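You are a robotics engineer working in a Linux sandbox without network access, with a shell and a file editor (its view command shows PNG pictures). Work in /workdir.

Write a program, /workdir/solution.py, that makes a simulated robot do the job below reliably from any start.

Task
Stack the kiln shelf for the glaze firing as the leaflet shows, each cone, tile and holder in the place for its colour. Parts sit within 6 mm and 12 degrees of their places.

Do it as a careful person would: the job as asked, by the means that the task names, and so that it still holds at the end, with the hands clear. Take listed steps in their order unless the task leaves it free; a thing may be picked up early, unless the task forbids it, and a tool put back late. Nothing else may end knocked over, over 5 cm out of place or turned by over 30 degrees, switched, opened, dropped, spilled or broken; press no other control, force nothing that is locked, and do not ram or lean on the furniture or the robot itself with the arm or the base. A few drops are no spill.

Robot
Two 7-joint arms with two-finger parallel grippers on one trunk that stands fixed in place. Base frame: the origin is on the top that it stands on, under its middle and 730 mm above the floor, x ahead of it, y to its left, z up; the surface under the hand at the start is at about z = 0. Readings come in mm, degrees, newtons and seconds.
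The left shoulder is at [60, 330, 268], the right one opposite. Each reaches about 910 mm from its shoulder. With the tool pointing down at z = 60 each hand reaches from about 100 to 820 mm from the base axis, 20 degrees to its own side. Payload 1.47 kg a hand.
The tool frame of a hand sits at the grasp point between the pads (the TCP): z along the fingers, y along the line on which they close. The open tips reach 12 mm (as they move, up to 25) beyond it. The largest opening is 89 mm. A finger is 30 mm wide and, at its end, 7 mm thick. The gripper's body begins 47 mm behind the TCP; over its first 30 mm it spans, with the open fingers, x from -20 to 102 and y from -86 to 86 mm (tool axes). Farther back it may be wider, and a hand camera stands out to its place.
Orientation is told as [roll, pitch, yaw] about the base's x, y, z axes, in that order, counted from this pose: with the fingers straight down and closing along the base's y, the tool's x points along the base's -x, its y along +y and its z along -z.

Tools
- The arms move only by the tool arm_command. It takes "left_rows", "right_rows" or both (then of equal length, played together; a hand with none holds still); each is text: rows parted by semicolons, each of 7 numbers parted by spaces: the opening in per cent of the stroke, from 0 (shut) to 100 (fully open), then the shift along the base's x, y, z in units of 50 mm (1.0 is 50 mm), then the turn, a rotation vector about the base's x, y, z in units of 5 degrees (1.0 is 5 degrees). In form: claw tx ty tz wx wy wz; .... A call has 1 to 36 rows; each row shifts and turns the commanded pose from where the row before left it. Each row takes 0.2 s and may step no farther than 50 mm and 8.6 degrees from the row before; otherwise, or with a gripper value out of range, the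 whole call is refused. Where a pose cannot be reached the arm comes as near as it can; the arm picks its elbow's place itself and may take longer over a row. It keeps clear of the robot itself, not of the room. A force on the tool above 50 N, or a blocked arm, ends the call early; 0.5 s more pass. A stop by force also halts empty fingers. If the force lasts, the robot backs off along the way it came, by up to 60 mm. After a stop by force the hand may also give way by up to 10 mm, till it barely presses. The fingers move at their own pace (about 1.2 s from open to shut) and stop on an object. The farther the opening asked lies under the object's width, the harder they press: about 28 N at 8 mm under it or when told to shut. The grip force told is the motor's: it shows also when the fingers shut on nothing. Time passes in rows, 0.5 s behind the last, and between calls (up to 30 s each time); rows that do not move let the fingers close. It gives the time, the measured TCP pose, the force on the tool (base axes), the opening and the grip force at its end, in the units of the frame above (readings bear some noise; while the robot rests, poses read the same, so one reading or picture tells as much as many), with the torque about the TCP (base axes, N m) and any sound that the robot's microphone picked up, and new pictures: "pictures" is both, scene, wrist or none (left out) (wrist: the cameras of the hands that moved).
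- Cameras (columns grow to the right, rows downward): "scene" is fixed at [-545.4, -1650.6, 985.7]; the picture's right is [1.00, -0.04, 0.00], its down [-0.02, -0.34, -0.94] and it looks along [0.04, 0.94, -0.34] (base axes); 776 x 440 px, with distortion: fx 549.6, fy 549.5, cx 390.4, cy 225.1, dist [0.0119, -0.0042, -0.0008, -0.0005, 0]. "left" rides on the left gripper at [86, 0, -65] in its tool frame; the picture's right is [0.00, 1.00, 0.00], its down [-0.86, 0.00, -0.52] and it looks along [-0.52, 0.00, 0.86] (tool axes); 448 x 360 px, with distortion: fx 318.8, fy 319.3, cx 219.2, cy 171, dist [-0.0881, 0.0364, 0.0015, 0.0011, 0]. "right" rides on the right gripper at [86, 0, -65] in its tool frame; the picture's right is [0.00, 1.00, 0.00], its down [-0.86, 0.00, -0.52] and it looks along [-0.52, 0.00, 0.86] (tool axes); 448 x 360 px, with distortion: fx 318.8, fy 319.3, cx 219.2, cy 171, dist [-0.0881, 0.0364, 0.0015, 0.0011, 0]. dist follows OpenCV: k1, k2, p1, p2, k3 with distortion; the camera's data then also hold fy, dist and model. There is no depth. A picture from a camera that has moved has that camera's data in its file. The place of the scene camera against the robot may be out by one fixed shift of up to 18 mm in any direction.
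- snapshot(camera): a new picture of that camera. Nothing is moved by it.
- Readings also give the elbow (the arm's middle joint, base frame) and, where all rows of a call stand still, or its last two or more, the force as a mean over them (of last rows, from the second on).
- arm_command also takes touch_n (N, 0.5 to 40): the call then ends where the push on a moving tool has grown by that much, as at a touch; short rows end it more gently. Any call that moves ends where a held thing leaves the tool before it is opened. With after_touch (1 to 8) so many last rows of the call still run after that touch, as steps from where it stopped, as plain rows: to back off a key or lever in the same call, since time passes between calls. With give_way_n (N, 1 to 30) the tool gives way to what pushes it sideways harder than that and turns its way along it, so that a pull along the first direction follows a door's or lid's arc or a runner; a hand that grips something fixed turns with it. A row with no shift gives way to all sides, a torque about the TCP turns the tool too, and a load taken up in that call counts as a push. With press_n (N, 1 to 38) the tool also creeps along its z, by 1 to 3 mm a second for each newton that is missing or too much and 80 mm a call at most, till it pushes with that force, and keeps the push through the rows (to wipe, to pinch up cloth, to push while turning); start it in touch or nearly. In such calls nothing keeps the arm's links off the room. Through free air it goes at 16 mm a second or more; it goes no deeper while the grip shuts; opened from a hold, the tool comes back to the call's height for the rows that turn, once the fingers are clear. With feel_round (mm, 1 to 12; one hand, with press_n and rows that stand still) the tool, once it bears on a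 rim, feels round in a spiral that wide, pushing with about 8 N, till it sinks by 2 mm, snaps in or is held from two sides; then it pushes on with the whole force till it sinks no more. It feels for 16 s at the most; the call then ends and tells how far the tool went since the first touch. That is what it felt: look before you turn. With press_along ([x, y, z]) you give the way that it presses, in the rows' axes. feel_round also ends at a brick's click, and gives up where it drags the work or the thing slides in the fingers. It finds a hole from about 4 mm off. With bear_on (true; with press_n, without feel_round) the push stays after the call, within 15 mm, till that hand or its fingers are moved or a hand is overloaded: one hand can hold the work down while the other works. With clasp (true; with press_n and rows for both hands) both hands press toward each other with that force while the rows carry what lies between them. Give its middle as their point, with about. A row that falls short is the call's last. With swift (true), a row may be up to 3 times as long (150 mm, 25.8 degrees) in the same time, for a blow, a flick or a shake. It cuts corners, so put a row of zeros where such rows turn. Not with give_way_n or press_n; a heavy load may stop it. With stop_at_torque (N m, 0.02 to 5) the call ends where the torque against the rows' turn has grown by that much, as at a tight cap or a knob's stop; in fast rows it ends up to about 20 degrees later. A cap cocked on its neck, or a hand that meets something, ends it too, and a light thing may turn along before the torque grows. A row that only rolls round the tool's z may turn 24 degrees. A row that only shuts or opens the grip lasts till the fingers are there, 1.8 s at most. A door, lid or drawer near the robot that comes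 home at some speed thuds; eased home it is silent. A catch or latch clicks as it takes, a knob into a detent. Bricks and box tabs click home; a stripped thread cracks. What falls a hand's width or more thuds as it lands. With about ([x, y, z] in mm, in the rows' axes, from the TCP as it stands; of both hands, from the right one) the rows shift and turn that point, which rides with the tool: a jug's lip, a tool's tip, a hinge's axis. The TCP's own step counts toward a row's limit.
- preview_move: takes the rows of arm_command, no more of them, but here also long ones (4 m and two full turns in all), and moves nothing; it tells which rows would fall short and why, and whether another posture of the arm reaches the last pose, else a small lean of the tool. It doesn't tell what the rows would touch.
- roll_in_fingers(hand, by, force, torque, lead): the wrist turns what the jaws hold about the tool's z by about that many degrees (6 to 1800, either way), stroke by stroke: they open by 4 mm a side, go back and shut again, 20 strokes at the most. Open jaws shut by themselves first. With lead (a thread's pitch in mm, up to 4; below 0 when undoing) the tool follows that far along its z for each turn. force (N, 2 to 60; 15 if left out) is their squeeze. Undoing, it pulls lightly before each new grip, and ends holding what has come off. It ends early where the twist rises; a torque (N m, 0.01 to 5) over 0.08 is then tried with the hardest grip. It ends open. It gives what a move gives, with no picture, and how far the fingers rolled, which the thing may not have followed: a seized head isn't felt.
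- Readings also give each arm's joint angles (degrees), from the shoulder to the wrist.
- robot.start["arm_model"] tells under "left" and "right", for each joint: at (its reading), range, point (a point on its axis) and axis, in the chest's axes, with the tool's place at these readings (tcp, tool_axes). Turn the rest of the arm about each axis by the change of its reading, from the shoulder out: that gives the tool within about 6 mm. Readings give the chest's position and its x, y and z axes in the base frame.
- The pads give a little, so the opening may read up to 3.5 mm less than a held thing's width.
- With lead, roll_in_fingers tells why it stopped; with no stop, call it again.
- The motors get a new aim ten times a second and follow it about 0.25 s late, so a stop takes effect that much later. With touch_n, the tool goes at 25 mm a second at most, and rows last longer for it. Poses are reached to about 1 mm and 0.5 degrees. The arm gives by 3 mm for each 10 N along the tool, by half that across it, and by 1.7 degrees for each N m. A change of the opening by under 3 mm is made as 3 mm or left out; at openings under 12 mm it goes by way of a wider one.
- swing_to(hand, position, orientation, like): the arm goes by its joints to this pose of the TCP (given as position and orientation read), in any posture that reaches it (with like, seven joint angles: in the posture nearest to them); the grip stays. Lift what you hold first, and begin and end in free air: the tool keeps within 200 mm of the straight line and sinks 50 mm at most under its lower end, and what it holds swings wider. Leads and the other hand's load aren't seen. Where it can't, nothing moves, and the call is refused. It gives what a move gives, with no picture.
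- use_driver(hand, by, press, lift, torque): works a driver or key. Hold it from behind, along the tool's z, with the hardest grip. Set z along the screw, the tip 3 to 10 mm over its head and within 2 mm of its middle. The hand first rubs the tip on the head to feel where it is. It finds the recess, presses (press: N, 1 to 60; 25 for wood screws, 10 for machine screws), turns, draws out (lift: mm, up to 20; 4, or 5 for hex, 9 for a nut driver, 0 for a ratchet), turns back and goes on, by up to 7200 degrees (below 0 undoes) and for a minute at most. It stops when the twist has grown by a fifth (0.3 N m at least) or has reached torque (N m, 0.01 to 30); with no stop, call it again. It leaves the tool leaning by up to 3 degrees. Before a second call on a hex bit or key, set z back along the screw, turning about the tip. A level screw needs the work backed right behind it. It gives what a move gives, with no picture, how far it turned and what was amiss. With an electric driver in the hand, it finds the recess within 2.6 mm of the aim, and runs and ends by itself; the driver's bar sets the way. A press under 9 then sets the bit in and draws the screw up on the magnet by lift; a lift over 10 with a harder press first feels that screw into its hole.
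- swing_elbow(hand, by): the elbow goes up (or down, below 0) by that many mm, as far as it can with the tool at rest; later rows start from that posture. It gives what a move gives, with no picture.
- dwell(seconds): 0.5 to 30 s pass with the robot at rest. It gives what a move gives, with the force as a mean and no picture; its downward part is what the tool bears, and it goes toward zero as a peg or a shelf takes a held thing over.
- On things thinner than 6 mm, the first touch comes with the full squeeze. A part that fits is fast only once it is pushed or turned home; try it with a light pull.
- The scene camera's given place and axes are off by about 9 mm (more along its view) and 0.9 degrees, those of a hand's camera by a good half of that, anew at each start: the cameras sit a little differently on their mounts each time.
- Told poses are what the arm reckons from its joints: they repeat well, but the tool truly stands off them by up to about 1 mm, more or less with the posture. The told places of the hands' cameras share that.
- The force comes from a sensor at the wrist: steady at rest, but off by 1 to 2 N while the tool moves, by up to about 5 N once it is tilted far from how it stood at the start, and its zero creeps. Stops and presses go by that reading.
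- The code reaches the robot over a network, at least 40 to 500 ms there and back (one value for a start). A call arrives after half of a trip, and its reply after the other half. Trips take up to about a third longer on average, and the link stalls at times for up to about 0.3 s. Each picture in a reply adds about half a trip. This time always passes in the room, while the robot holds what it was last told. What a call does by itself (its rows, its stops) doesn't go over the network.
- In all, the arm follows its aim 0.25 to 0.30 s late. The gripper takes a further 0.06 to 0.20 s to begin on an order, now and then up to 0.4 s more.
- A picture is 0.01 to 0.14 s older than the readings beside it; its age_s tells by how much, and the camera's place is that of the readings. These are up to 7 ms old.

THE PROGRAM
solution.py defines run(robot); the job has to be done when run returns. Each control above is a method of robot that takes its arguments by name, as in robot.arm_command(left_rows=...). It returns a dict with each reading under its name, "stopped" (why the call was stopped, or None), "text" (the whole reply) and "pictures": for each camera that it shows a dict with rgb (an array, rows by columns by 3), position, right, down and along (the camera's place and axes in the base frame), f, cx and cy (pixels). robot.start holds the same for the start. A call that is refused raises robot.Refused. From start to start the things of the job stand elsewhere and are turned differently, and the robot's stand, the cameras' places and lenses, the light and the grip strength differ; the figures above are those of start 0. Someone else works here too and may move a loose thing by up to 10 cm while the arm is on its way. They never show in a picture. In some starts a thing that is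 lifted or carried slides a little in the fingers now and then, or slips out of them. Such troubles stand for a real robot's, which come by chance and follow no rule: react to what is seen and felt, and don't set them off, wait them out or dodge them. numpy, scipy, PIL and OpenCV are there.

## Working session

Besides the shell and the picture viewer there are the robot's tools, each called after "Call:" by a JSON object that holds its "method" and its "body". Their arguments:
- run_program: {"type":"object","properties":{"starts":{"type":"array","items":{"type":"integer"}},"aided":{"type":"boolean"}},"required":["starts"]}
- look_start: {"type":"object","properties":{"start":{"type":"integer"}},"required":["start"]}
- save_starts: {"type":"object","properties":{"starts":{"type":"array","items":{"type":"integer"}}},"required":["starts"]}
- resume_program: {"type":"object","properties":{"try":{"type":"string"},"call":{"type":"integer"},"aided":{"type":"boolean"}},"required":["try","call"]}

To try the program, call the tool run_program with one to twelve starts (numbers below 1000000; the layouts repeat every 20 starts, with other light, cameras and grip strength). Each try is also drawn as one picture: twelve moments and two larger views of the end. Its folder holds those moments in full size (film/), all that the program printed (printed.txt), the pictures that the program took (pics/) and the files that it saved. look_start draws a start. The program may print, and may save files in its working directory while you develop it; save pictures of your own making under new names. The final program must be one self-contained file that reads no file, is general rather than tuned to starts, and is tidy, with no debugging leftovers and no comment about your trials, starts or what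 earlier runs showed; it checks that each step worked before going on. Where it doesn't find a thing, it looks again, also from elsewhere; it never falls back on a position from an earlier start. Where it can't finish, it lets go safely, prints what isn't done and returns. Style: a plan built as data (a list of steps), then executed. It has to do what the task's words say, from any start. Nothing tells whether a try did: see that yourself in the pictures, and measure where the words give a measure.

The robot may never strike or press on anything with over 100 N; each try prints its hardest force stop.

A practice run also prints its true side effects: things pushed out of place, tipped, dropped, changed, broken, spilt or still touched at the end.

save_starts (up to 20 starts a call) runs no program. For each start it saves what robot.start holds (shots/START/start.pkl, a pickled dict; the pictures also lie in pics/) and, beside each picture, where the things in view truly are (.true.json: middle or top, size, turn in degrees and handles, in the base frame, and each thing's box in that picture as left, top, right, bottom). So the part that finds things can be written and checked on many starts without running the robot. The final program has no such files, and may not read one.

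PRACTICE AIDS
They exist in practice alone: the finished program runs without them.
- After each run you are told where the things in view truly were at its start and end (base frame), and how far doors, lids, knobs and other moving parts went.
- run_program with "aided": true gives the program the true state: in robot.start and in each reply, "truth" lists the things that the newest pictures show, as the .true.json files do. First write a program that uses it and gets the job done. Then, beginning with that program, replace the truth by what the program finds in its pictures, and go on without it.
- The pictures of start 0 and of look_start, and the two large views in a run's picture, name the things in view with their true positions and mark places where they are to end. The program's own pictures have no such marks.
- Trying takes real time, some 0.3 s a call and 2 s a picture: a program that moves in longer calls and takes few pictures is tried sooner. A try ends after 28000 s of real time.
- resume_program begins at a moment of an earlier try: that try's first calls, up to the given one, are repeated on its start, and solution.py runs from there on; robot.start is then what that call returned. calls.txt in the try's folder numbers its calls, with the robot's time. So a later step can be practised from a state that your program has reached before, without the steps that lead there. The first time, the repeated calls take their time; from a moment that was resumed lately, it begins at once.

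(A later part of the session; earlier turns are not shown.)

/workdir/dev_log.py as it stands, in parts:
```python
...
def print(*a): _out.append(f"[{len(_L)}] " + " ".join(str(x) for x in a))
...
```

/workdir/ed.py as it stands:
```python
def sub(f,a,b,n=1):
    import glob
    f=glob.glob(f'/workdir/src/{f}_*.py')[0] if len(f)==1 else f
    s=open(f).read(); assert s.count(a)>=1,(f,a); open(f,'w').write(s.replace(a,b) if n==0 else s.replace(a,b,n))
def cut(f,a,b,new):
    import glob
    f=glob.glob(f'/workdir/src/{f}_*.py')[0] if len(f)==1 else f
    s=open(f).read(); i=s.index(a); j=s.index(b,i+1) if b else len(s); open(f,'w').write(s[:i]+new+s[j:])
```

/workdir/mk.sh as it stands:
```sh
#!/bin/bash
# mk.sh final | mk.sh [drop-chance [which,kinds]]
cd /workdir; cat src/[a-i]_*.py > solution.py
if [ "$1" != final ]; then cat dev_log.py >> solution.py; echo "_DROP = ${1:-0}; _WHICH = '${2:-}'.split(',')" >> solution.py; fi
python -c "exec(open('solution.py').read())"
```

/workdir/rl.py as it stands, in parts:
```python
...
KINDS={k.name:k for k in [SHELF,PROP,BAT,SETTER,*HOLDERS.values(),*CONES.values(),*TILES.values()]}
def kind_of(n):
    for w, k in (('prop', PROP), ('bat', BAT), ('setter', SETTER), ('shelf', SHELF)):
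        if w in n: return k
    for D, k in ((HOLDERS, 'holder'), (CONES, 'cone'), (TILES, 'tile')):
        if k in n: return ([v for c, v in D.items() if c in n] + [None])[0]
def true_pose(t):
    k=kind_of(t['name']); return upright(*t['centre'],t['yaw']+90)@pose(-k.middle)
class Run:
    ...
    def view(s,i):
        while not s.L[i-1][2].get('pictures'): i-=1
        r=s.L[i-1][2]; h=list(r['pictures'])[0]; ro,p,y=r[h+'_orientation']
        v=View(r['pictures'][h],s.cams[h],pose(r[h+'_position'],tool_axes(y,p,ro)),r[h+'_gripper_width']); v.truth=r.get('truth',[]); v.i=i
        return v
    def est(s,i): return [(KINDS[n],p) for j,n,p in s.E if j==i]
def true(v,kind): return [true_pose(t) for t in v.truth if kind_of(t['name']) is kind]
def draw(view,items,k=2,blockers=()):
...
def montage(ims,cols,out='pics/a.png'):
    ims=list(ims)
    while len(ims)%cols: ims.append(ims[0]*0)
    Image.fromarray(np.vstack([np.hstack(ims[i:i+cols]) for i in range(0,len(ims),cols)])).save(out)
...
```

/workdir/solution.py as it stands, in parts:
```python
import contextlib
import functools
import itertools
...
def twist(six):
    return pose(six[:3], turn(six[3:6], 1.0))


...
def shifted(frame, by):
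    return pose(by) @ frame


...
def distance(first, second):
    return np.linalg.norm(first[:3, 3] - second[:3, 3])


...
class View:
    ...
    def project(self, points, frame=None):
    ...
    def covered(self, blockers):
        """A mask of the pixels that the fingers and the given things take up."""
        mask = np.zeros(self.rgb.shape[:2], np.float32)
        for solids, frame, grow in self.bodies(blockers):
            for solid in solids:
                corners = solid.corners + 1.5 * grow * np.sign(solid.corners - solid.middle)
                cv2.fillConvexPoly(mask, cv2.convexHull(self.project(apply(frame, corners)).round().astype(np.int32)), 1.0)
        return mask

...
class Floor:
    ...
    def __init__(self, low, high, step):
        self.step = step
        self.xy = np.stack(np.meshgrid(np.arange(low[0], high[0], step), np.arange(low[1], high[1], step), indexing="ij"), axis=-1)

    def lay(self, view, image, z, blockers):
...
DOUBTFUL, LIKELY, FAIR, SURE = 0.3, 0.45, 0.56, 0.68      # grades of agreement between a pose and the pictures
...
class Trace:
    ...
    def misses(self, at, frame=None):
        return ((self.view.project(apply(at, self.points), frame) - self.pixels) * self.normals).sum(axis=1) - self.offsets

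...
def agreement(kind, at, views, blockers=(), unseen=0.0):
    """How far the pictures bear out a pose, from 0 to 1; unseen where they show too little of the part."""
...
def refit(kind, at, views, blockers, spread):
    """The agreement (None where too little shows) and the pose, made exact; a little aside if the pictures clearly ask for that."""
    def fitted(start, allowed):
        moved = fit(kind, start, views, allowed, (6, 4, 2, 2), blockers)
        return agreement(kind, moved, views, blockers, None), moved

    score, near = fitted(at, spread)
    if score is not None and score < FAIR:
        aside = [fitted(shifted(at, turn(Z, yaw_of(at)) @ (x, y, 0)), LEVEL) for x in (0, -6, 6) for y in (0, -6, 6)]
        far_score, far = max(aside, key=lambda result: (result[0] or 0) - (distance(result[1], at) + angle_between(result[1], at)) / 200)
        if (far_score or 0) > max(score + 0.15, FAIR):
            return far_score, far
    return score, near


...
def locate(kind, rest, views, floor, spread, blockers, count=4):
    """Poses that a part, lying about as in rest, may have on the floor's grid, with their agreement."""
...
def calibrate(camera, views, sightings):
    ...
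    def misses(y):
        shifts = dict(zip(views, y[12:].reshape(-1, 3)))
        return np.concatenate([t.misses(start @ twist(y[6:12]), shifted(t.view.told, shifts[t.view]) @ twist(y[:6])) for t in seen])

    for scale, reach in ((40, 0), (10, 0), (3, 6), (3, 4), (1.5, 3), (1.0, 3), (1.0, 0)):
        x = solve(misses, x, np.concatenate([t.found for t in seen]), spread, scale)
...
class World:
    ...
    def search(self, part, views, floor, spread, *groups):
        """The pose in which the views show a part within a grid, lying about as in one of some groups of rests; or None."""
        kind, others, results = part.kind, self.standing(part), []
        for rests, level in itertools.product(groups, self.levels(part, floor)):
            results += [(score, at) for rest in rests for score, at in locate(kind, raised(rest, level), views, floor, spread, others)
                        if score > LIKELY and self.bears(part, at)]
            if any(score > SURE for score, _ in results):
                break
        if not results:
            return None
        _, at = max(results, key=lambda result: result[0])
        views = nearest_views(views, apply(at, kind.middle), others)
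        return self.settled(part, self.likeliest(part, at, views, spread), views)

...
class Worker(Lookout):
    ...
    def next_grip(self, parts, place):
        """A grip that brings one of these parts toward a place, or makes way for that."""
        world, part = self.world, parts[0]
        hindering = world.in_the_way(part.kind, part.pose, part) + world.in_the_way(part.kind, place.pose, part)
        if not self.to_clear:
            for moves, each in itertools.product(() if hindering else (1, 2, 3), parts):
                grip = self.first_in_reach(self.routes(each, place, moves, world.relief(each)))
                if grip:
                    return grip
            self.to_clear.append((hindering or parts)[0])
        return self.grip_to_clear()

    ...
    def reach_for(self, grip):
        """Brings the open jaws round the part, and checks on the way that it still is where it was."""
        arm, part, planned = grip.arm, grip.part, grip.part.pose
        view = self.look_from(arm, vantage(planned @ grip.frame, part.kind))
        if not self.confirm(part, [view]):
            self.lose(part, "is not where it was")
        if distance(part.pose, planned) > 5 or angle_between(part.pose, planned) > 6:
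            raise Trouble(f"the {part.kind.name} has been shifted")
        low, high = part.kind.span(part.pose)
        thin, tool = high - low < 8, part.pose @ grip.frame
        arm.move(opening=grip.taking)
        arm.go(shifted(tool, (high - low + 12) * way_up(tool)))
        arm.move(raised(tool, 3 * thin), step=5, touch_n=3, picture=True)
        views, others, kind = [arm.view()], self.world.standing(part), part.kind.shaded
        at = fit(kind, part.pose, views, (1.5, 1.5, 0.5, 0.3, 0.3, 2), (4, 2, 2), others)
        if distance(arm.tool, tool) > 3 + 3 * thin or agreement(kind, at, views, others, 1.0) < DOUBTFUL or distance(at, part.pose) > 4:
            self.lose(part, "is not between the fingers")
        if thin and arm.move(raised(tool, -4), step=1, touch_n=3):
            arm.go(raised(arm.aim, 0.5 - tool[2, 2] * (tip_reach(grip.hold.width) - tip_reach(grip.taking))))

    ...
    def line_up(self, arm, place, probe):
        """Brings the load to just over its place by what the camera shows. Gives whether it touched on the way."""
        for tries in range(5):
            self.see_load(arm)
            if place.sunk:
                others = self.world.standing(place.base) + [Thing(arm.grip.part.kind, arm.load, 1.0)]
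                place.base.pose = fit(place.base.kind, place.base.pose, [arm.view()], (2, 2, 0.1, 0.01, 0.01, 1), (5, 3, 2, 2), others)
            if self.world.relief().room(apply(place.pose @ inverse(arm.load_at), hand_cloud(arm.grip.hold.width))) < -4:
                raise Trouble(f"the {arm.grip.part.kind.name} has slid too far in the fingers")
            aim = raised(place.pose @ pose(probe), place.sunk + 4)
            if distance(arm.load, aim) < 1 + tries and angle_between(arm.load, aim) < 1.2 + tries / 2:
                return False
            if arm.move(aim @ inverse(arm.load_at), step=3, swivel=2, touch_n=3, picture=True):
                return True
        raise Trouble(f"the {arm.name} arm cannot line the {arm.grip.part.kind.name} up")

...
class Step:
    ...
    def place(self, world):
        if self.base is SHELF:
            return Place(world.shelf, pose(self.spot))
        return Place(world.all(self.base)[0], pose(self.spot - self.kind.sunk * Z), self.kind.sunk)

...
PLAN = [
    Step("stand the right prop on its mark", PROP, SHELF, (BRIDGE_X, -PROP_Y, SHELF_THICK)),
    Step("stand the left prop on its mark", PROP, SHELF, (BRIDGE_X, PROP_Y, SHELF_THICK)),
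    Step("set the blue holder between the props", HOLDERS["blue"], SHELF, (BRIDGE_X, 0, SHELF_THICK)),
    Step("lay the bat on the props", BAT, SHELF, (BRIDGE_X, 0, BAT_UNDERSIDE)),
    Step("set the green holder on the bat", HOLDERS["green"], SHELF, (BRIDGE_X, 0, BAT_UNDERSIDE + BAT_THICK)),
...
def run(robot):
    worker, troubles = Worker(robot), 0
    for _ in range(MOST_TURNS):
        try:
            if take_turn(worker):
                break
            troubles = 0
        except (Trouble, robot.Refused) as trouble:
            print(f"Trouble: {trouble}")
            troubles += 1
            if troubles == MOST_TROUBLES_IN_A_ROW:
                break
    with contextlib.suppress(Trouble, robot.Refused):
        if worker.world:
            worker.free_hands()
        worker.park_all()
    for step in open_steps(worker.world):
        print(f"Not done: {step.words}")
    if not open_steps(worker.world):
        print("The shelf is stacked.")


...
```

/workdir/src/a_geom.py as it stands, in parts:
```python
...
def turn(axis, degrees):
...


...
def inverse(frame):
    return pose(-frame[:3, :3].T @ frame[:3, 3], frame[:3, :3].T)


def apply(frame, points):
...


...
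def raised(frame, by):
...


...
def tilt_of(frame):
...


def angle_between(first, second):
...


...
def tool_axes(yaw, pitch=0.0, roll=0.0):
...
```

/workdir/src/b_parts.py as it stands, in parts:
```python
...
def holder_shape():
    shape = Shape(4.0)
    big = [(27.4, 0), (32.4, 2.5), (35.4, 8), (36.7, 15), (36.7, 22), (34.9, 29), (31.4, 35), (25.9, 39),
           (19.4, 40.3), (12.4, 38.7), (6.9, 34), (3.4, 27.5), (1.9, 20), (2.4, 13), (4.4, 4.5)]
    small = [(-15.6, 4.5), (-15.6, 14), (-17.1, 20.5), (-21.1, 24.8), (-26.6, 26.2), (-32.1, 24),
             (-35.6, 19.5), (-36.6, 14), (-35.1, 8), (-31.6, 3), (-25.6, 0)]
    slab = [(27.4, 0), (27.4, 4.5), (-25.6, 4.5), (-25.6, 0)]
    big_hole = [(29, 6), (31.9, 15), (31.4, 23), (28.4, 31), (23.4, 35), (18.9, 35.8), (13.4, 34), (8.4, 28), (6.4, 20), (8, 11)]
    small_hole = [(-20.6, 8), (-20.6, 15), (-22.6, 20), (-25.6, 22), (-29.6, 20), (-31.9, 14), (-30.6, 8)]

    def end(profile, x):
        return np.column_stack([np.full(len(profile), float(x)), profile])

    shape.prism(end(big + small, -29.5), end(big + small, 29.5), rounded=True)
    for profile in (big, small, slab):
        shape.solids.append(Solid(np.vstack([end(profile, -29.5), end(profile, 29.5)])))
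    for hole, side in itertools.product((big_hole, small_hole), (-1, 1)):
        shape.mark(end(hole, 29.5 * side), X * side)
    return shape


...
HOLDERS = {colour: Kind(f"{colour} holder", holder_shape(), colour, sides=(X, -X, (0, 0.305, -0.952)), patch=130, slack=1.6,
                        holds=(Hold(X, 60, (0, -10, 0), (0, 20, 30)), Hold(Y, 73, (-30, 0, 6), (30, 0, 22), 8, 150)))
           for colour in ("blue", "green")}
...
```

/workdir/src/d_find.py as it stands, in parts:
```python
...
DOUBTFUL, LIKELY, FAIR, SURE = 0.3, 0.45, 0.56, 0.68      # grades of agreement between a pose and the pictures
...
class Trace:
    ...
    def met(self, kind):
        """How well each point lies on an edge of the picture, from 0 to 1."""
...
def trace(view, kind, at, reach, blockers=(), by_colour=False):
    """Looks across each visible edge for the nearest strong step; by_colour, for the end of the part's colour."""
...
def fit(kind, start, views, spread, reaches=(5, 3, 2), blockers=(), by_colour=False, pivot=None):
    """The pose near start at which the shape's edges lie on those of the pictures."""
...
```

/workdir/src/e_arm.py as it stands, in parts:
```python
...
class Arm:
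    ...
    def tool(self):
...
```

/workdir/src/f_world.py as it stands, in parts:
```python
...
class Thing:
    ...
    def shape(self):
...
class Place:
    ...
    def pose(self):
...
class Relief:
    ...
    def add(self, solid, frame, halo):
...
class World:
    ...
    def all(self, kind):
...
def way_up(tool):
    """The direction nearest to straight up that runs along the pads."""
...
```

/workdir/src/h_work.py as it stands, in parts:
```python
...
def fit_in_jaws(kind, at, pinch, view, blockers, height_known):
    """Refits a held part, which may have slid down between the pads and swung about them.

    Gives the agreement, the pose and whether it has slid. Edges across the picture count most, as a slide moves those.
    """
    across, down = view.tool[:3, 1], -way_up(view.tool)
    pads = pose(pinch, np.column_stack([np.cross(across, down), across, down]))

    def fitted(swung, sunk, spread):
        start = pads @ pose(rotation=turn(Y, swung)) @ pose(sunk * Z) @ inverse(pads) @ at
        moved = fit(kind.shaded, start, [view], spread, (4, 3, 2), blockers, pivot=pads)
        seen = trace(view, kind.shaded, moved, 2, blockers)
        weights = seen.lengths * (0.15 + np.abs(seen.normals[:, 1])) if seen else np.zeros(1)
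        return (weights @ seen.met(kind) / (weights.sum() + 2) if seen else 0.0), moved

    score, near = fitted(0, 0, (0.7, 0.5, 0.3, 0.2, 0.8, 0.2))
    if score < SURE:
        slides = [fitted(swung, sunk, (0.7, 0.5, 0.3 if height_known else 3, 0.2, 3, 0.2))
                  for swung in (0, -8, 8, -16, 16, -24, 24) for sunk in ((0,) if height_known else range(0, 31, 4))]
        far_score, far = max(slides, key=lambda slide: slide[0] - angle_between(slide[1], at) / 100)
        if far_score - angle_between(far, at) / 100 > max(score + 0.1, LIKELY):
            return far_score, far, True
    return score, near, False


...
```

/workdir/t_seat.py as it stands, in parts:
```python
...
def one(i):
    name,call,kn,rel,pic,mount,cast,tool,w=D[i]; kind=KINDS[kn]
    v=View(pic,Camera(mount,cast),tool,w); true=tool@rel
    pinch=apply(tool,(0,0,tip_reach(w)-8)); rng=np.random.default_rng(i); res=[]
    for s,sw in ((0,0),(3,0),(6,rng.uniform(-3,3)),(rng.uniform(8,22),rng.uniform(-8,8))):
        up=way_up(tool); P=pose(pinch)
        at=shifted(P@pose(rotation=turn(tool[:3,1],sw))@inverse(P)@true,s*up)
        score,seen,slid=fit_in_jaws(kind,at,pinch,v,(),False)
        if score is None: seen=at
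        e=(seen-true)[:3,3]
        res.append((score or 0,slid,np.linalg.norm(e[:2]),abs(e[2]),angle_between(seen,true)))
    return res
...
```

```bash
cd /workdir && cat > /tmp/q.py <<'E'
from rl import *
import os
for d in sorted(glob.glob('runs/02[3-9]_*')+glob.glob('runs/019_*')):
    name=os.path.basename(d)
    if not os.path.exists(d+'/est.pkl'): continue
    R=Run(name); seen=set(); first={}; last={}
    for call,kn,at in R.E:
        if call in seen: continue
        n,k,r=R.L[call-1]
        if n!='arm_command' or not r.get('pictures'): continue
        h=list(r['pictures'])[0]
        if r[h+'_grasp_force']<8 or r[h+'_gripper_width']>80: first.pop(kn,None); last.pop(kn,None); continue
        ro,p,y=r[h+'_orientation']; tool=pose(r[h+'_position'],tool_axes(y,p,ro)); kind=KINDS[kn]; seen.add(call)
        T=[t for t in r.get('truth',[]) if kind_of(t['name']) is kind]
        if not T: continue
        m=apply(at,kind.middle); t=min(T,key=lambda t:np.linalg.norm(m-t['centre']))
        if kn not in first:
            first[kn]=inverse(tool)@(true_pose(t) if t['tilt']<1 else at); last[kn]=(0,0)
        a=tool@first[kn]; dd=np.array(t['centre'])-apply(a,kind.middle); dt=t['tilt']-tilt_of(a)
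        cur=(np.linalg.norm(dd),dt)
        if abs(cur[0]-last[kn][0])>3 or abs(cur[1]-last[kn][1])>2.5:
            print(name,call,kn,'moved',(dd@tool[:3,:3]).round(1),'tilt',t['tilt'],'expected',round(tilt_of(a),1),'est',round(tilt_of(at),1)); last[kn]=cur
E
python /tmp/q.py
```

```text
019_start5 46 prop moved [-15.6  -0.2  17.9] tilt 16 expected 0.7 est 0.6
019_start8 80 bat moved [ 0.1 -0.8  6.7] tilt 0 expected 0.0 est 0.2
023_start1007 92 bat moved [-0.9  1.2  6.8] tilt 0 expected 0.6 est 0.2
023_start1007 111 green holder moved [2.  0.5 1.5] tilt 4 expected 0.2 est 0.2
023_start1009 209 blue tile moved [1.3 0.3 4.3] tilt 1 expected 0.0 est 1.2
023_start1011 87 bat moved [0.6 0.6 3.7] tilt 1 expected 0.7 est 1.4
025_start1018 209 green holder moved [-0.5 -1.2 -1. ] tilt 17 expected 14.3 est 14.5
025_start1019 63 prop moved [ 0.  -0.2  3.2] tilt 0 expected 0.1 est 0.1
025_start1019 1811 prop moved [-1.4  0.5 22. ] tilt 0 expected 0.0 est 0.4
025_start1019 2207 prop moved [ 3.1  1.  -3.6] tilt 2 expected 0.9 est 0.9
026_start1019 122 blue holder moved [-2.1 -0.4  4.8] tilt 3 expected 0.1 est 3.1
026_start1019 124 blue holder moved [-1.8 -0.6  4.3] tilt 1 expected 3.1 est 0.1
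026_start1026 67 prop moved [ 0.4 -1.2  5.6] tilt 1 expected 0.5 est 0.0
026_start1026 86 prop moved [-0.3 -0.3  7.3] tilt 0 expected 0.2 est 0.2
026_start1026 365 blue tile moved [0.6 0.2 5.3] tilt 0 expected 0.1 est 0.3
027_start1030 73 blue holder moved [-1.7  2.6  0.6] tilt 1 expected 1.2 est 0.3
027_start1030 150 green holder moved [-1.9  2.5  1.4] tilt 1 expected 1.3 est 0.2
027_start1031 33 prop moved [-2.8  1.6  0.1] tilt 0 expected 0.3 est 0.4
027_start1033 52 prop moved [-0.7  0.7  3.4] tilt 0 expected 0.4 est 0.4
027_start1033 210 blue tile moved [ 0.2 -0.4  4. ] tilt 0 expected 0.3 est 0.9
027_start1034 107 green holder moved [0.9 0.5 1.1] tilt 12 expected 15.8 est 15.8
027_start1034 112 green holder moved [ 0.6 -1.7  1.2] tilt 3 expected 0.3 est 0.2
027_start1036 107 green holder moved [ 0.5 -0.3  0.1] tilt 3 expected 0.2 est 0.4
```

```bash
cd /workdir && cat > /tmp/q.py <<'E'
from rl import *
def dbg(kind, at, pinch, view, blockers, height_known):
    across, down = view.tool[:3, 1], -way_up(view.tool)
    pads = pose(pinch, np.column_stack([np.cross(across, down), across, down]))
    def fitted(swung, sunk, spread):
        start = pads @ pose(rotation=turn(Y, swung)) @ pose(sunk * Z) @ inverse(pads) @ at
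        moved = fit(kind.shaded, start, [view], spread, (4, 3, 2), blockers, pivot=pads)
        seen = trace(view, kind.shaded, moved, 2, blockers)
        weights = seen.lengths * (0.15 + np.abs(seen.normals[:, 1])) if seen else np.zeros(1)
        return weights @ seen.met(kind),weights.sum(), moved
    m,s,near=fitted(0, 0, (0.7, 0.5, 0.3, 0.2, 0.8, 0.2)); print('near',round(m,1),round(s,1),round(m/(s+2),2))
    sl=[fitted(swung, sunk, (0.7, 0.5, 0.3 if height_known else 3, 0.2, 3, 0.2)) for swung in (0, -8, 8, -16, 16) for sunk in ((0,) if height_known else range(0, 13, 4))]
    sl.sort(key=lambda r:-r[0]/(r[1]+2))
    for m,s,p in sl[:4]: print('   ',round(m,1),round(s,1),round(m/(s+2),2),round(angle_between(p,at),1),(p-at)[:3,3].round(1))
    return [draw(view,[(kind.shaded,p)],1.3) for p in (near,sl[0][2])]
ims=[]
for name,c,prev,dz,hk in (('027_start1030',74,73,-1.5,True),('027_start1030',109,108,0,False),('027_start1035',66,None,0,False)):
    R=Run(name); v=R.view(c); kind=HOLDERS['blue']
    at=true(v,kind)[0] if prev is None else v.tool@inverse(R.view(prev).tool)@R.est(prev)[0][1]
    at=raised(at,dz)
    ims+=dbg(kind,at,apply(at,(0,5,25)),v,(),hk)
montage(ims[::2]+ims[1::2],3)
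E
python /tmp/q.py
```

```text
near 133.1 163.3 0.81
    87.6 96.4 0.89 12.8 [ 0.2  5.1 -0.6]
    137.0 159.0 0.85 5.1 [0.1 1.6 0.1]
    134.5 159.0 0.84 7.1 [ 0.1  2.5 -0.3]
    88.3 164.7 0.53 16.3 [-0.3 -6.8  2.5]
near 117.8 163.9 0.71
    145.2 166.6 0.86 11.1 [-0.5 -4.  -4.4]
    134.3 161.7 0.82 7.6 [-0.5 -3.1 -3.1]
    128.5 164.4 0.77 2.8 [-0.6  1.5 -2.3]
    127.9 164.1 0.77 1.8 [-0.6 -0.2  0.1]
near 101.1 173.3 0.58
    141.8 171.7 0.82 12.1 [ 3.6  2.8 -4.3]
    137.7 172.1 0.79 9.7 [ 3.   2.1 -3.6]
    136.5 172.2 0.78 9.3 [ 3.1  2.1 -3.2]
    135.8 171.9 0.78 12.0 [ 3.8  3.5 -3.4]
```

View /workdir/pics/a.png

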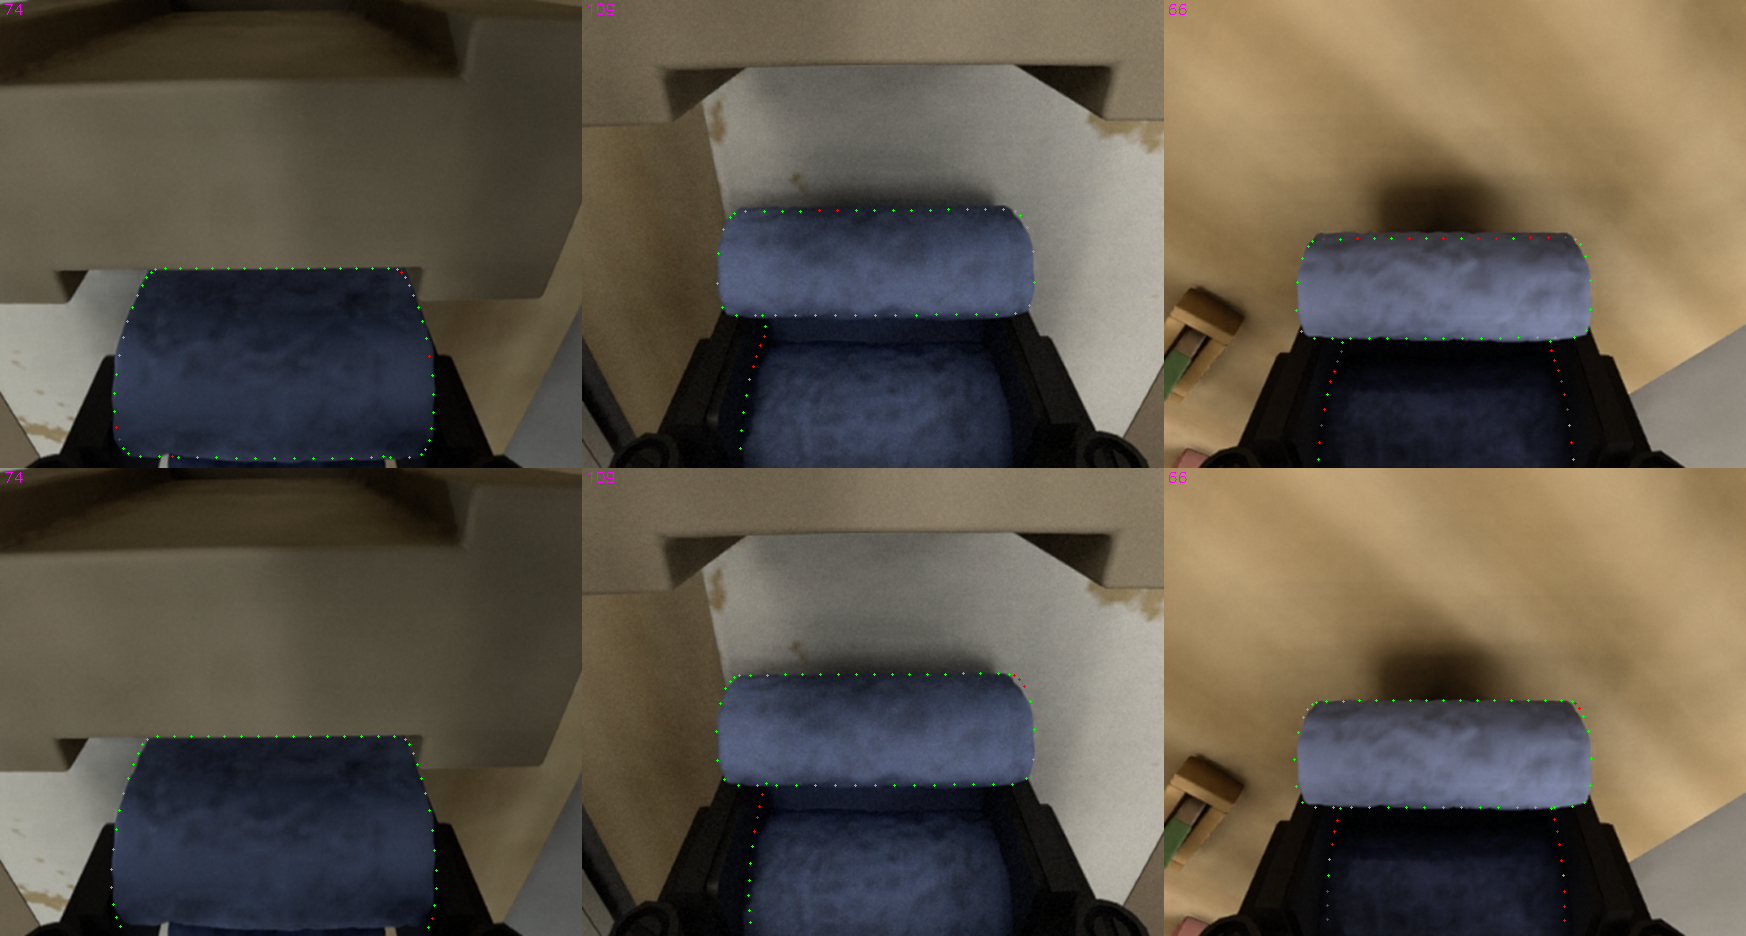

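```bash
cd /workdir && cat > t_prof.py <<'E'
from rl import *
import os,collections
acc=collections.defaultdict(list)
for d in sorted(glob.glob('runs/02[3-9]_*')):
    name=os.path.basename(d)
    if not os.path.exists(d+'/est.pkl'): continue
    R=Run(name); per=collections.defaultdict(list)
    for call,(n,k,r) in enumerate(R.L[:420],1):
        if not r.get('pictures'): continue
        T=[t for t in r.get('truth',[]) if 'holder' in t['name'] and t['tilt']<1]
        h=list(r['pictures'])[0]
        T=[t for t in T if np.linalg.norm(np.array(t['centre'])-r['pictures'][h]['position'])<150 and np.linalg.norm(np.array(t['centre'])-r[h+'_position'])<60]
        if not T: continue
        v=R.view(call)
        for t in T:
            kind=kind_of(t['name']); at=true_pose(t); tr=trace(v,kind.shaded,at,4)
            if tr is None: continue
            m=(tr.ways==0)&tr.found
            for key in {tuple(p[1:].round(1)) for p in tr.points[m]}:
                mm=m&np.all(np.abs(tr.points[:,1:]-key)<0.06,axis=1)
                if mm.sum()>6:
                    dist=np.linalg.norm(apply(at,(0,*key))-v.eye); e=apply(inverse(at),v.eye)[1:]-key
                    per[(kind.colour,key,int(np.sign(e[0])))].append((np.median(tr.offsets[mm])*dist/v.focal[0],np.degrees(np.arctan2(e[1],e[0]))))
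    for k,v in per.items(): acc[k].append(np.median(v,axis=0))
for k in sorted(acc,key=lambda k:(k[2],k[1])):
    a=np.array(acc[k]); print(k[0],[float(x) for x in k[1]],k[2],len(a),'off',np.median(a[:,0]).round(2),'sd',a[:,0].std().round(2),'view',a[:,1].mean().round())
E
python t_prof.py
```

```text
green [-36.6, 14.0] -1 1 off 1.44 sd 0.0 view 101.0
blue [-35.1, 8.0] -1 14 off 0.47 sd 0.39 view 118.0
green [-35.1, 8.0] -1 4 off 0.61 sd 0.21 view 116.0
blue [-21.1, 24.8] -1 3 off 0.64 sd 0.81 view 134.0
green [-21.1, 24.8] -1 1 off 0.4 sd 0.0 view 134.0
blue [-17.1, 20.5] -1 12 off 0.59 sd 0.47 view 131.0
green [-17.1, 20.5] -1 4 off 0.07 sd 0.32 view 123.0
blue [1.9, 20.0] -1 1 off 0.79 sd 0.0 view 93.0
blue [25.9, 39.0] -1 5 off 0.68 sd 0.42 view 151.0
green [25.9, 39.0] -1 2 off 0.55 sd 0.52 view 145.0
green [31.4, 35.0] -1 2 off 0.14 sd 0.54 view 140.0
green [34.9, 29.0] -1 1 off 0.7 sd 0.0 view 116.0
blue [34.9, 29.0] -1 2 off -0.25 sd 0.55 view 113.0
green [-35.6, 19.5] 1 1 off -1.01 sd 0.0 view 58.0
blue [-35.6, 19.5] 1 2 off 0.25 sd 0.07 view 68.0
green [-32.1, 24.0] 1 7 off 0.79 sd 0.5 view 29.0
blue [-32.1, 24.0] 1 8 off 0.88 sd 0.3 view 30.0
green [1.9, 20.0] 1 1 off -0.34 sd 0.0 view 87.0
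blue [1.9, 20.0] 1 1 off 0.58 sd 0.0 view 88.0
blue [12.4, 38.7] 1 23 off 1.0 sd 0.49 view 33.0
green [12.4, 38.7] 1 16 off 0.8 sd 0.46 view 32.0
blue [32.4, 2.5] 1 23 off -0.28 sd 0.48 view 56.0
green [32.4, 2.5] 1 16 off -0.69 sd 0.59 view 57.0
```

```bash
cd /workdir && cat > /tmp/e.py <<'E'
from ed import *
cut('b','    big = [(27.4, 0)','    slab = ','''    big = [(27.4, 0), (32.3, 2.6), (35.4, 8), (36.8, 15), (36.8, 22), (35.1, 29), (31.6, 35.2), (26.1, 39.4),
           (19.4, 40.7), (12.1, 39.2), (6.6, 34.3), (3.1, 27.6), (1.6, 20), (2.4, 13), (4.4, 4.5)]
    small = [(-15.6, 4.5), (-15.3, 14), (-16.7, 20.9), (-20.8, 25.2), (-26.6, 26.8), (-32.5, 24.5),
             (-35.9, 19.7), (-36.9, 14), (-35.6, 7.7), (-31.8, 2.8), (-25.6, 0)]
''')
sub('h','''        far_score, far = max(slides, key=lambda slide: slide[0] - angle_between(slide[1], at) / 100)
        if far_score - angle_between(far, at) / 100 > max(score + 0.1, LIKELY):
''','''        per_degree = 0.025 if kind.shape.rounded.any() else 0.01        # a roll looks much the same when it has swung
        far_score, far = max(slides, key=lambda slide: slide[0] - per_degree * angle_between(slide[1], at))
        if far_score - per_degree * angle_between(far, at) > max(score + 0.1, LIKELY):
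''')
sub('t_seat.py','(6,rng.uniform(-3,3)),(rng.uniform(8,22),rng.uniform(-8,8))','(6,rng.uniform(-2,2)),(rng.uniform(8,22),rng.uniform(-3,3))')
E
python /tmp/e.py; python t_prof.py | awk '$5>3 || $6>3'; python t_seat.py holder 2
```

```text
green [-36.9, 14.0] -1 1 off 1.2 sd 0.0 view 101.0
blue [-35.6, 7.7] -1 14 off -0.07 sd 0.53 view 118.0
green [-35.6, 7.7] -1 4 off 0.05 sd 0.18 view 116.0
blue [-20.8, 25.2] -1 3 off -0.27 sd 0.71 view 135.0
green [-20.8, 25.2] -1 1 off 0.15 sd 0.0 view 135.0
blue [-16.7, 20.9] -1 13 off 0.22 sd 0.57 view 131.0
green [-16.7, 20.9] -1 4 off -0.34 sd 0.43 view 123.0
blue [1.6, 20.0] -1 1 off 0.62 sd 0.0 view 92.0
blue [26.1, 39.4] -1 5 off 0.37 sd 0.51 view 151.0
green [26.1, 39.4] -1 2 off 0.05 sd 0.41 view 145.0
green [31.6, 35.2] -1 1 off -0.65 sd 0.0 view 136.0
green [35.1, 29.0] -1 1 off 0.75 sd 0.0 view 116.0
blue [35.1, 29.0] -1 2 off -0.48 sd 0.56 view 113.0
green [-35.9, 19.7] 1 1 off -1.18 sd 0.0 view 58.0
blue [-35.9, 19.7] 1 2 off 0.05 sd 0.05 view 68.0
green [-32.5, 24.5] 1 7 off 0.85 sd 0.62 view 29.0
blue [-32.5, 24.5] 1 8 off 0.37 sd 0.3 view 30.0
green [1.6, 20.0] 1 1 off -0.52 sd 0.0 view 86.0
blue [1.6, 20.0] 1 1 off 0.54 sd 0.0 view 88.0
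blue [12.1, 39.2] 1 23 off 0.63 sd 0.46 view 32.0
green [12.1, 39.2] 1 16 off 0.74 sd 0.47 view 32.0
blue [32.3, 2.6] 1 23 off -0.33 sd 0.47 view 56.0
green [32.3, 2.6] 1 16 off -0.74 sd 0.59 view 57.0
blue [35.4, 8.0] 1 1 off -0.73 sd 0.0 view 60.0
blue holder   118 | s0 min/med 0.43 0.87 false 1 | xy>2.5 0 z>3.5 0 a>4 1 low 0 | xy>2.5 0 z>3.5 0 a>4 0 low 0 | xy>2.5 0 z>3.5 5 a>4 0 low 1 | xy>2.5 0 z>3.5 1 a>4 1 low 0
green holder  102 | s0 min/med 0.55 0.86 false 0 | xy>2.5 0 z>3.5 0 a>4 0 low 0 | xy>2.5 0 z>3.5 0 a>4 0 low 0 | xy>2.5 0 z>3.5 9 a>4 0 low 0 | xy>2.5 0 z>3.5 2 a>4 1 low 0
bad0 [] 132
```

```bash
cd /workdir && grep -B7 -A4 "Trouble" runs/027_start1039/dev.txt | cut -c1-150; grep -B7 -A3 "Trouble" runs/027_start1028/dev.txt | cut -c1-150; grep GRIP runs/027_start1037/dev.txt | cut -c1-130;  grep GRIP runs/027_start1028/dev.txt | cut -c1-130
```

```text
[136]   load 0.81 w 45.2 [-0.5 -0.2  0.1] 0.4 err [ 0.5 -0.6  0.3] 0.1 tilt 0/0
[136]   load 0.78 w 45.2 [-0.6 -0.2  0.3] 0.4 err [ 0.5 -0.4  0.2] 0.1 tilt 0/0
[136]   let go [0. 0. 0.]
[140]   confirm setter True 0.86 err [ 0.6 -0.9  0.2] 0.2 tilt 0/0
[140]   load shelf 0.87 err [ 0.9 -0.3  0. ] -0.1 tilt 0/0
[142] GRIP yellow cone left w 15 yaw 89 90 lean 30 30 to [248.  62.  33.] open 35.0 35.0 cost 10.4 cpu 22
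[143]   confirm yellow cone True 0.77 err [ 0.7 -0.9 -0. ] -0.2 tilt 0/0
[145] Trouble: the left arm fell short
[153] GRIP yellow cone right w 15 yaw 0 0 lean 15 15 to [248.  62.  33.] open 35.0 35.0 cost 17.5 cpu 22
[154]   confirm yellow cone True 0.89 err [ 0.2 -0.1 -0. ] -0.3 tilt 0/0
[159]   load 0.86 w 14.8 [ 0.4 -1.  -0.2] 0.1 err [ 0.5 -0.7 -0.4] -0.2 tilt 0/0
[161]   load 0.77 w 14.8 [ 0.5 -1.  -0.2] -0.1 err [ 0.2 -0.9 -0.1] -0.2 tilt 0/0
[184]   load 0.82 w 14.8 [-0.3  0.8 -0.5] 0.1 err [1.7 0.8 0.6] -0.6 tilt 0/1
[185]   load 0.82 w 14.8 [-0.2  0.8 -0.5] -0.2 err [2.2 0.7 0.8] -0.6 tilt 0/1
[186]   let go [ 0.1 -0.   0.5]
[190]   confirm yellow cone True 0.74 err [ 1.4  0.4 -0.1] -0.0 tilt 0/0
[190]   load shelf 0.71 err [1.2 0.6 0. ] -0.1 tilt 0/0
[193] GRIP pink cone left w 15 yaw 79 90 lean 15 15 to [249.  44.  33.] open 35.0 35.0 cost 7.7 cpu 39
[194]   confirm pink cone True 0.8 err [ 0.7  0.8 -0. ] 0.6 tilt 0/0
[194] Trouble: the pink cone has been shifted
[196] GRIP pink cone right w 15 yaw -89 -90 lean -15 -15 to [249.  44.  33.] open 35.0 35.0 cost 12.5 cpu 39
[197]   confirm pink cone True 0.79 err [ 0.9  0.5 -0. ] -1.0 tilt 0/0
[202]   load 0.89 w 14.8 [-0.   0.7 -0.1] -0.0 err [0.6 0.5 0.3] 0.0 tilt 0/0
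[22] GRIP prop left w 56 yaw -90 90 lean 0 0 to [413. -55.  24.] open 76.0 76.0 cost 1.2 cpu 13
[42] GRIP prop left w 56 yaw -149 90 lean 0 0 to [413. 105.  24.] open 76.0 76.0 cost 0.4 cpu 15
[61] GRIP green tile right w 6 yaw 180 -180 lean 0 0 to [227. -21.  12.] open 26.0 26.0 cost 0.4 cpu 33
[78] GRIP blue holder right w 60 yaw -98 90 lean 0 0 to [ 407. -157.   12.] open 80.0 80.0 cost 0.6 cpu 36
[99] GRIP blue holder right w 60 yaw -90 -90 lean 0 0 to [413.  25.  24.] open 80.0 80.0 cost 0.8 cpu 37
[117] GRIP bat left w 58 yaw -90 90 lean 0 0 to [413.  25.  79.] open 78.0 78.0 cost 1.1 cpu 38
[138] GRIP green holder right w 60 yaw 147 90 lean 0 0 to [413.  25.  89.] open 80.0 80.0 cost 2.6 cpu 40
[157] GRIP setter right w 45 yaw -90 -90 lean 15 15 to [298.  25.  24.] open 65.0 65.0 cost 5.4 cpu 42
[175] GRIP yellow cone left w 15 yaw 91 90 lean 15 15 to [298.  61.  33.] open 35.0 35.0 cost 8.0 cpu 43
[196] GRIP pink cone right w 15 yaw -91 -90 lean 0 0 to [298.  90.  33.] open 35.0 35.0 cost 4.0 cpu 44
[218] GRIP white cone right w 15 yaw -91 -90 lean 0 0 to [298.  29.  33.] open 35.0 35.0 cost 1.8 cpu 46
[236] GRIP blue tile right w 6 yaw 180 180 lean 0 0 to [298.  -7.  31.] open 26.0 14.0 cost 0.4 cpu 48
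[254] GRIP green tile left w 6 yaw 0 0 lean 0 0 to [298. -40.  31.] open 26.0 20.0 cost 0.4 cpu 49
[22] GRIP prop right w 56 yaw -90 -90 lean 0 0 to [ 364. -104.   24.] open 76.0 76.0 cost 1.1 cpu 20
[40] GRIP prop left w 56 yaw 154 90 lean 0 0 to [364.  56.  24.] open 76.0 76.0 cost 0.4 cpu 22
[57] GRIP blue holder right w 60 yaw -90 -90 lean 0 0 to [364. -24.  24.] open 80.0 80.0 cost 0.4 cpu 23
[74] GRIP bat left w 58 yaw -90 90 lean 0 0 to [364. -24.  79.] open 78.0 78.0 cost 1.1 cpu 24
[94] GRIP green holder right w 60 yaw 80 -90 lean 18 0 to [364. -24.  89.] open 80.0 80.0 cost 2.9 cpu 26
[116] GRIP setter right w 45 yaw -6 -90 lean 0 0 to [249. -24.  24.] open 65.0 65.0 cost 2.7 cpu 28
[146] GRIP yellow cone right w 15 yaw -179 180 lean -30 -30 to [ 374. -290.   12.] open 35.0 35.0 cost 11.2 cpu 36
[173] GRIP yellow cone right w 15 yaw -89 -90 lean 0 0 to [249.  13.  33.] open 35.0 35.0 cost 1.8 cpu 38
[193] GRIP pink cone left w 15 yaw 79 90 lean 15 15 to [249.  44.  33.] open 35.0 35.0 cost 7.7 cpu 39
[196] GRIP pink cone right w 15 yaw -89 -90 lean -15 -15 to [249.  44.  33.] open 35.0 35.0 cost 12.5 cpu 39
[218] GRIP white cone left w 15 yaw 88 90 lean 15 15 to [250. -18.  33.] open 35.0 35.0 cost 5.7 cpu 41
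[238] GRIP blue tile right w 6 yaw -180 179 lean -15 -15 to [248. -54.  31.] open 26.0 14.0 cost 4.7 cpu 43
[256] GRIP green tile right w 6 yaw 180 179 lean 0 0 to [248. -88.  31.] open 26.0 20.0 cost 0.4 cpu 45
```

```bash
cd /workdir && cat > /tmp/e.py <<'E'
from ed import *
sub('h','''        if not self.to_clear:
            for moves''','''        if self.to_clear in ([], [part]):
            self.to_clear.clear()
            for moves''')
sub('a','import contextlib\n','''"""Stacks the kiln shelf for the glaze firing.

PLAN, near the end of this file, lists the leaflet's steps. The shelf and the parts are found by fitting their
shapes to the pictures of the hand cameras. Each step takes one part, watches how it sits in the fingers on the
way, lowers it till it touches, and looks at the result. A part that is moved or lost is sought and taken again.
"""

import contextlib
''')
sub('i','except (Trouble, robot.Refused) as trouble:','except Exception as trouble:       # whatever went wrong, the next turn frees the hands and looks again')
E
python /tmp/e.py; ./mk.sh final; awk '{ if (length($0)>130) print FILENAME": "FNR": "length($0) }' solution.py; python -m pyflakes solution.py 2>&1 | head; python - <<'E'
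import ast,re,collections
src=open('/workdir/solution.py').read(); t=ast.parse(src)
names=set()
for n in ast.walk(t):
    if isinstance(n,(ast.FunctionDef,ast.ClassDef)): names.add(n.name)
    if isinstance(n,ast.Name) and isinstance(n.ctx,ast.Store): names.add(n.id)
    if isinstance(n,ast.Attribute) and isinstance(n.ctx,ast.Store): names.add(n.attr)
    if isinstance(n,ast.arg): names.add(n.arg)
    if isinstance(n,ast.alias): names.add(n.asname or n.name)
print([n for n in names if len(re.findall(r'\b'+re.escape(n)+r'\b',src))<2])
E
grep -n "truth\|open(\|print(" solution.py; wc solution.py
```

```text
solution.py: 560: 131
solution.py: 711: 132
solution.py: 719: 137
solution.py: 848: 132
solution.py: 1165: 134
solution.py: 1608: 136
solution.py: 1690: 135
python3.13: No module named pyflakes
[]
1854:            print(f"Trouble: {trouble}")
1863:        print(f"Not done: {step.words}")
1865:        print("The shelf is stacked.")
 1865 11173 92896 solution.py
```

```bash
cd /workdir && cat > /tmp/e.py <<'E'
from ed import *
sub('c','''                cv2.fillConvexPoly(mask, cv2.convexHull(self.project(apply(frame, corners)).round().astype(np.int32)), 1.0)
''','''                cv2.fillConvexPoly(mask, cv2.convexHull(self.project(apply(frame, corners)).round().astype(np.int32)), 1.0)
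''')
sub('c','''        self.xy = np.stack(np.meshgrid(np.arange(low[0], high[0], step), np.arange(low[1], high[1], step), indexing="ij"), axis=-1)
''','''        self.xy = np.dstack(np.meshgrid(np.arange(low[0], high[0], step), np.arange(low[1], high[1], step), indexing="ij"))
''')
sub('d','''    """The agreement (None where too little shows) and the pose, made exact; a little aside if the pictures clearly ask for that."""
''','''    """The agreement (None where too little shows) and the pose, made exact; a little aside if that clearly fits better."""
''')
sub('d','''        far_score, far = max(aside, key=lambda result: (result[0] or 0) - (distance(result[1], at) + angle_between(result[1], at)) / 200)
''','''        far_score, far = max(aside, key=lambda result: (result[0] or 0)
                             - (distance(result[1], at) + angle_between(result[1], at)) / 200)
''')
sub('d','''        return np.concatenate([t.misses(start @ twist(y[6:12]), shifted(t.view.told, shifts[t.view]) @ twist(y[:6])) for t in seen])
''','''        return np.concatenate([t.misses(start @ twist(y[6:12]), shifted(t.view.told, shifts[t.view]) @ twist(y[:6]))
                               for t in seen])
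''')
sub('f','''            results += [(score, at) for rest in rests for score, at in locate(kind, raised(rest, level), views, floor, spread, others)
                        if score''','''            results += [(score, at) for rest in rests
                        for score, at in locate(kind, raised(rest, level), views, floor, spread, others)
                        if score''')
sub('h','''        if distance(arm.tool, tool) > 3 + 3 * thin or agreement(kind, at, views, others, 1.0) < DOUBTFUL or distance(at, part.pose) > 4:
''','''        if (distance(arm.tool, tool) > 3 + 3 * thin or distance(at, part.pose) > 4
                or agreement(kind, at, views, others, 1.0) < DOUBTFUL):
''')
sub('h','''                place.base.pose = fit(place.base.kind, place.base.pose, [arm.view()], (2, 2, 0.1, 0.01, 0.01, 1), (5, 3, 2, 2), others)
''','''                place.base.pose = fit(place.base.kind, place.base.pose, [arm.view()], (2, 2, 0.1, 0.01, 0.01, 1),
                                      (5, 3, 2, 2), others)
''')
E
python /tmp/e.py; ./mk.sh final; awk '{ if (length($0)>130) print FILENAME": "FNR": "length($0) }' solution.py; md5sum solution.py; cp solution.py old/final_a.py
```

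```text
ad9b6fe375a369d3c6a5066b855fd9cb  solution.py
```

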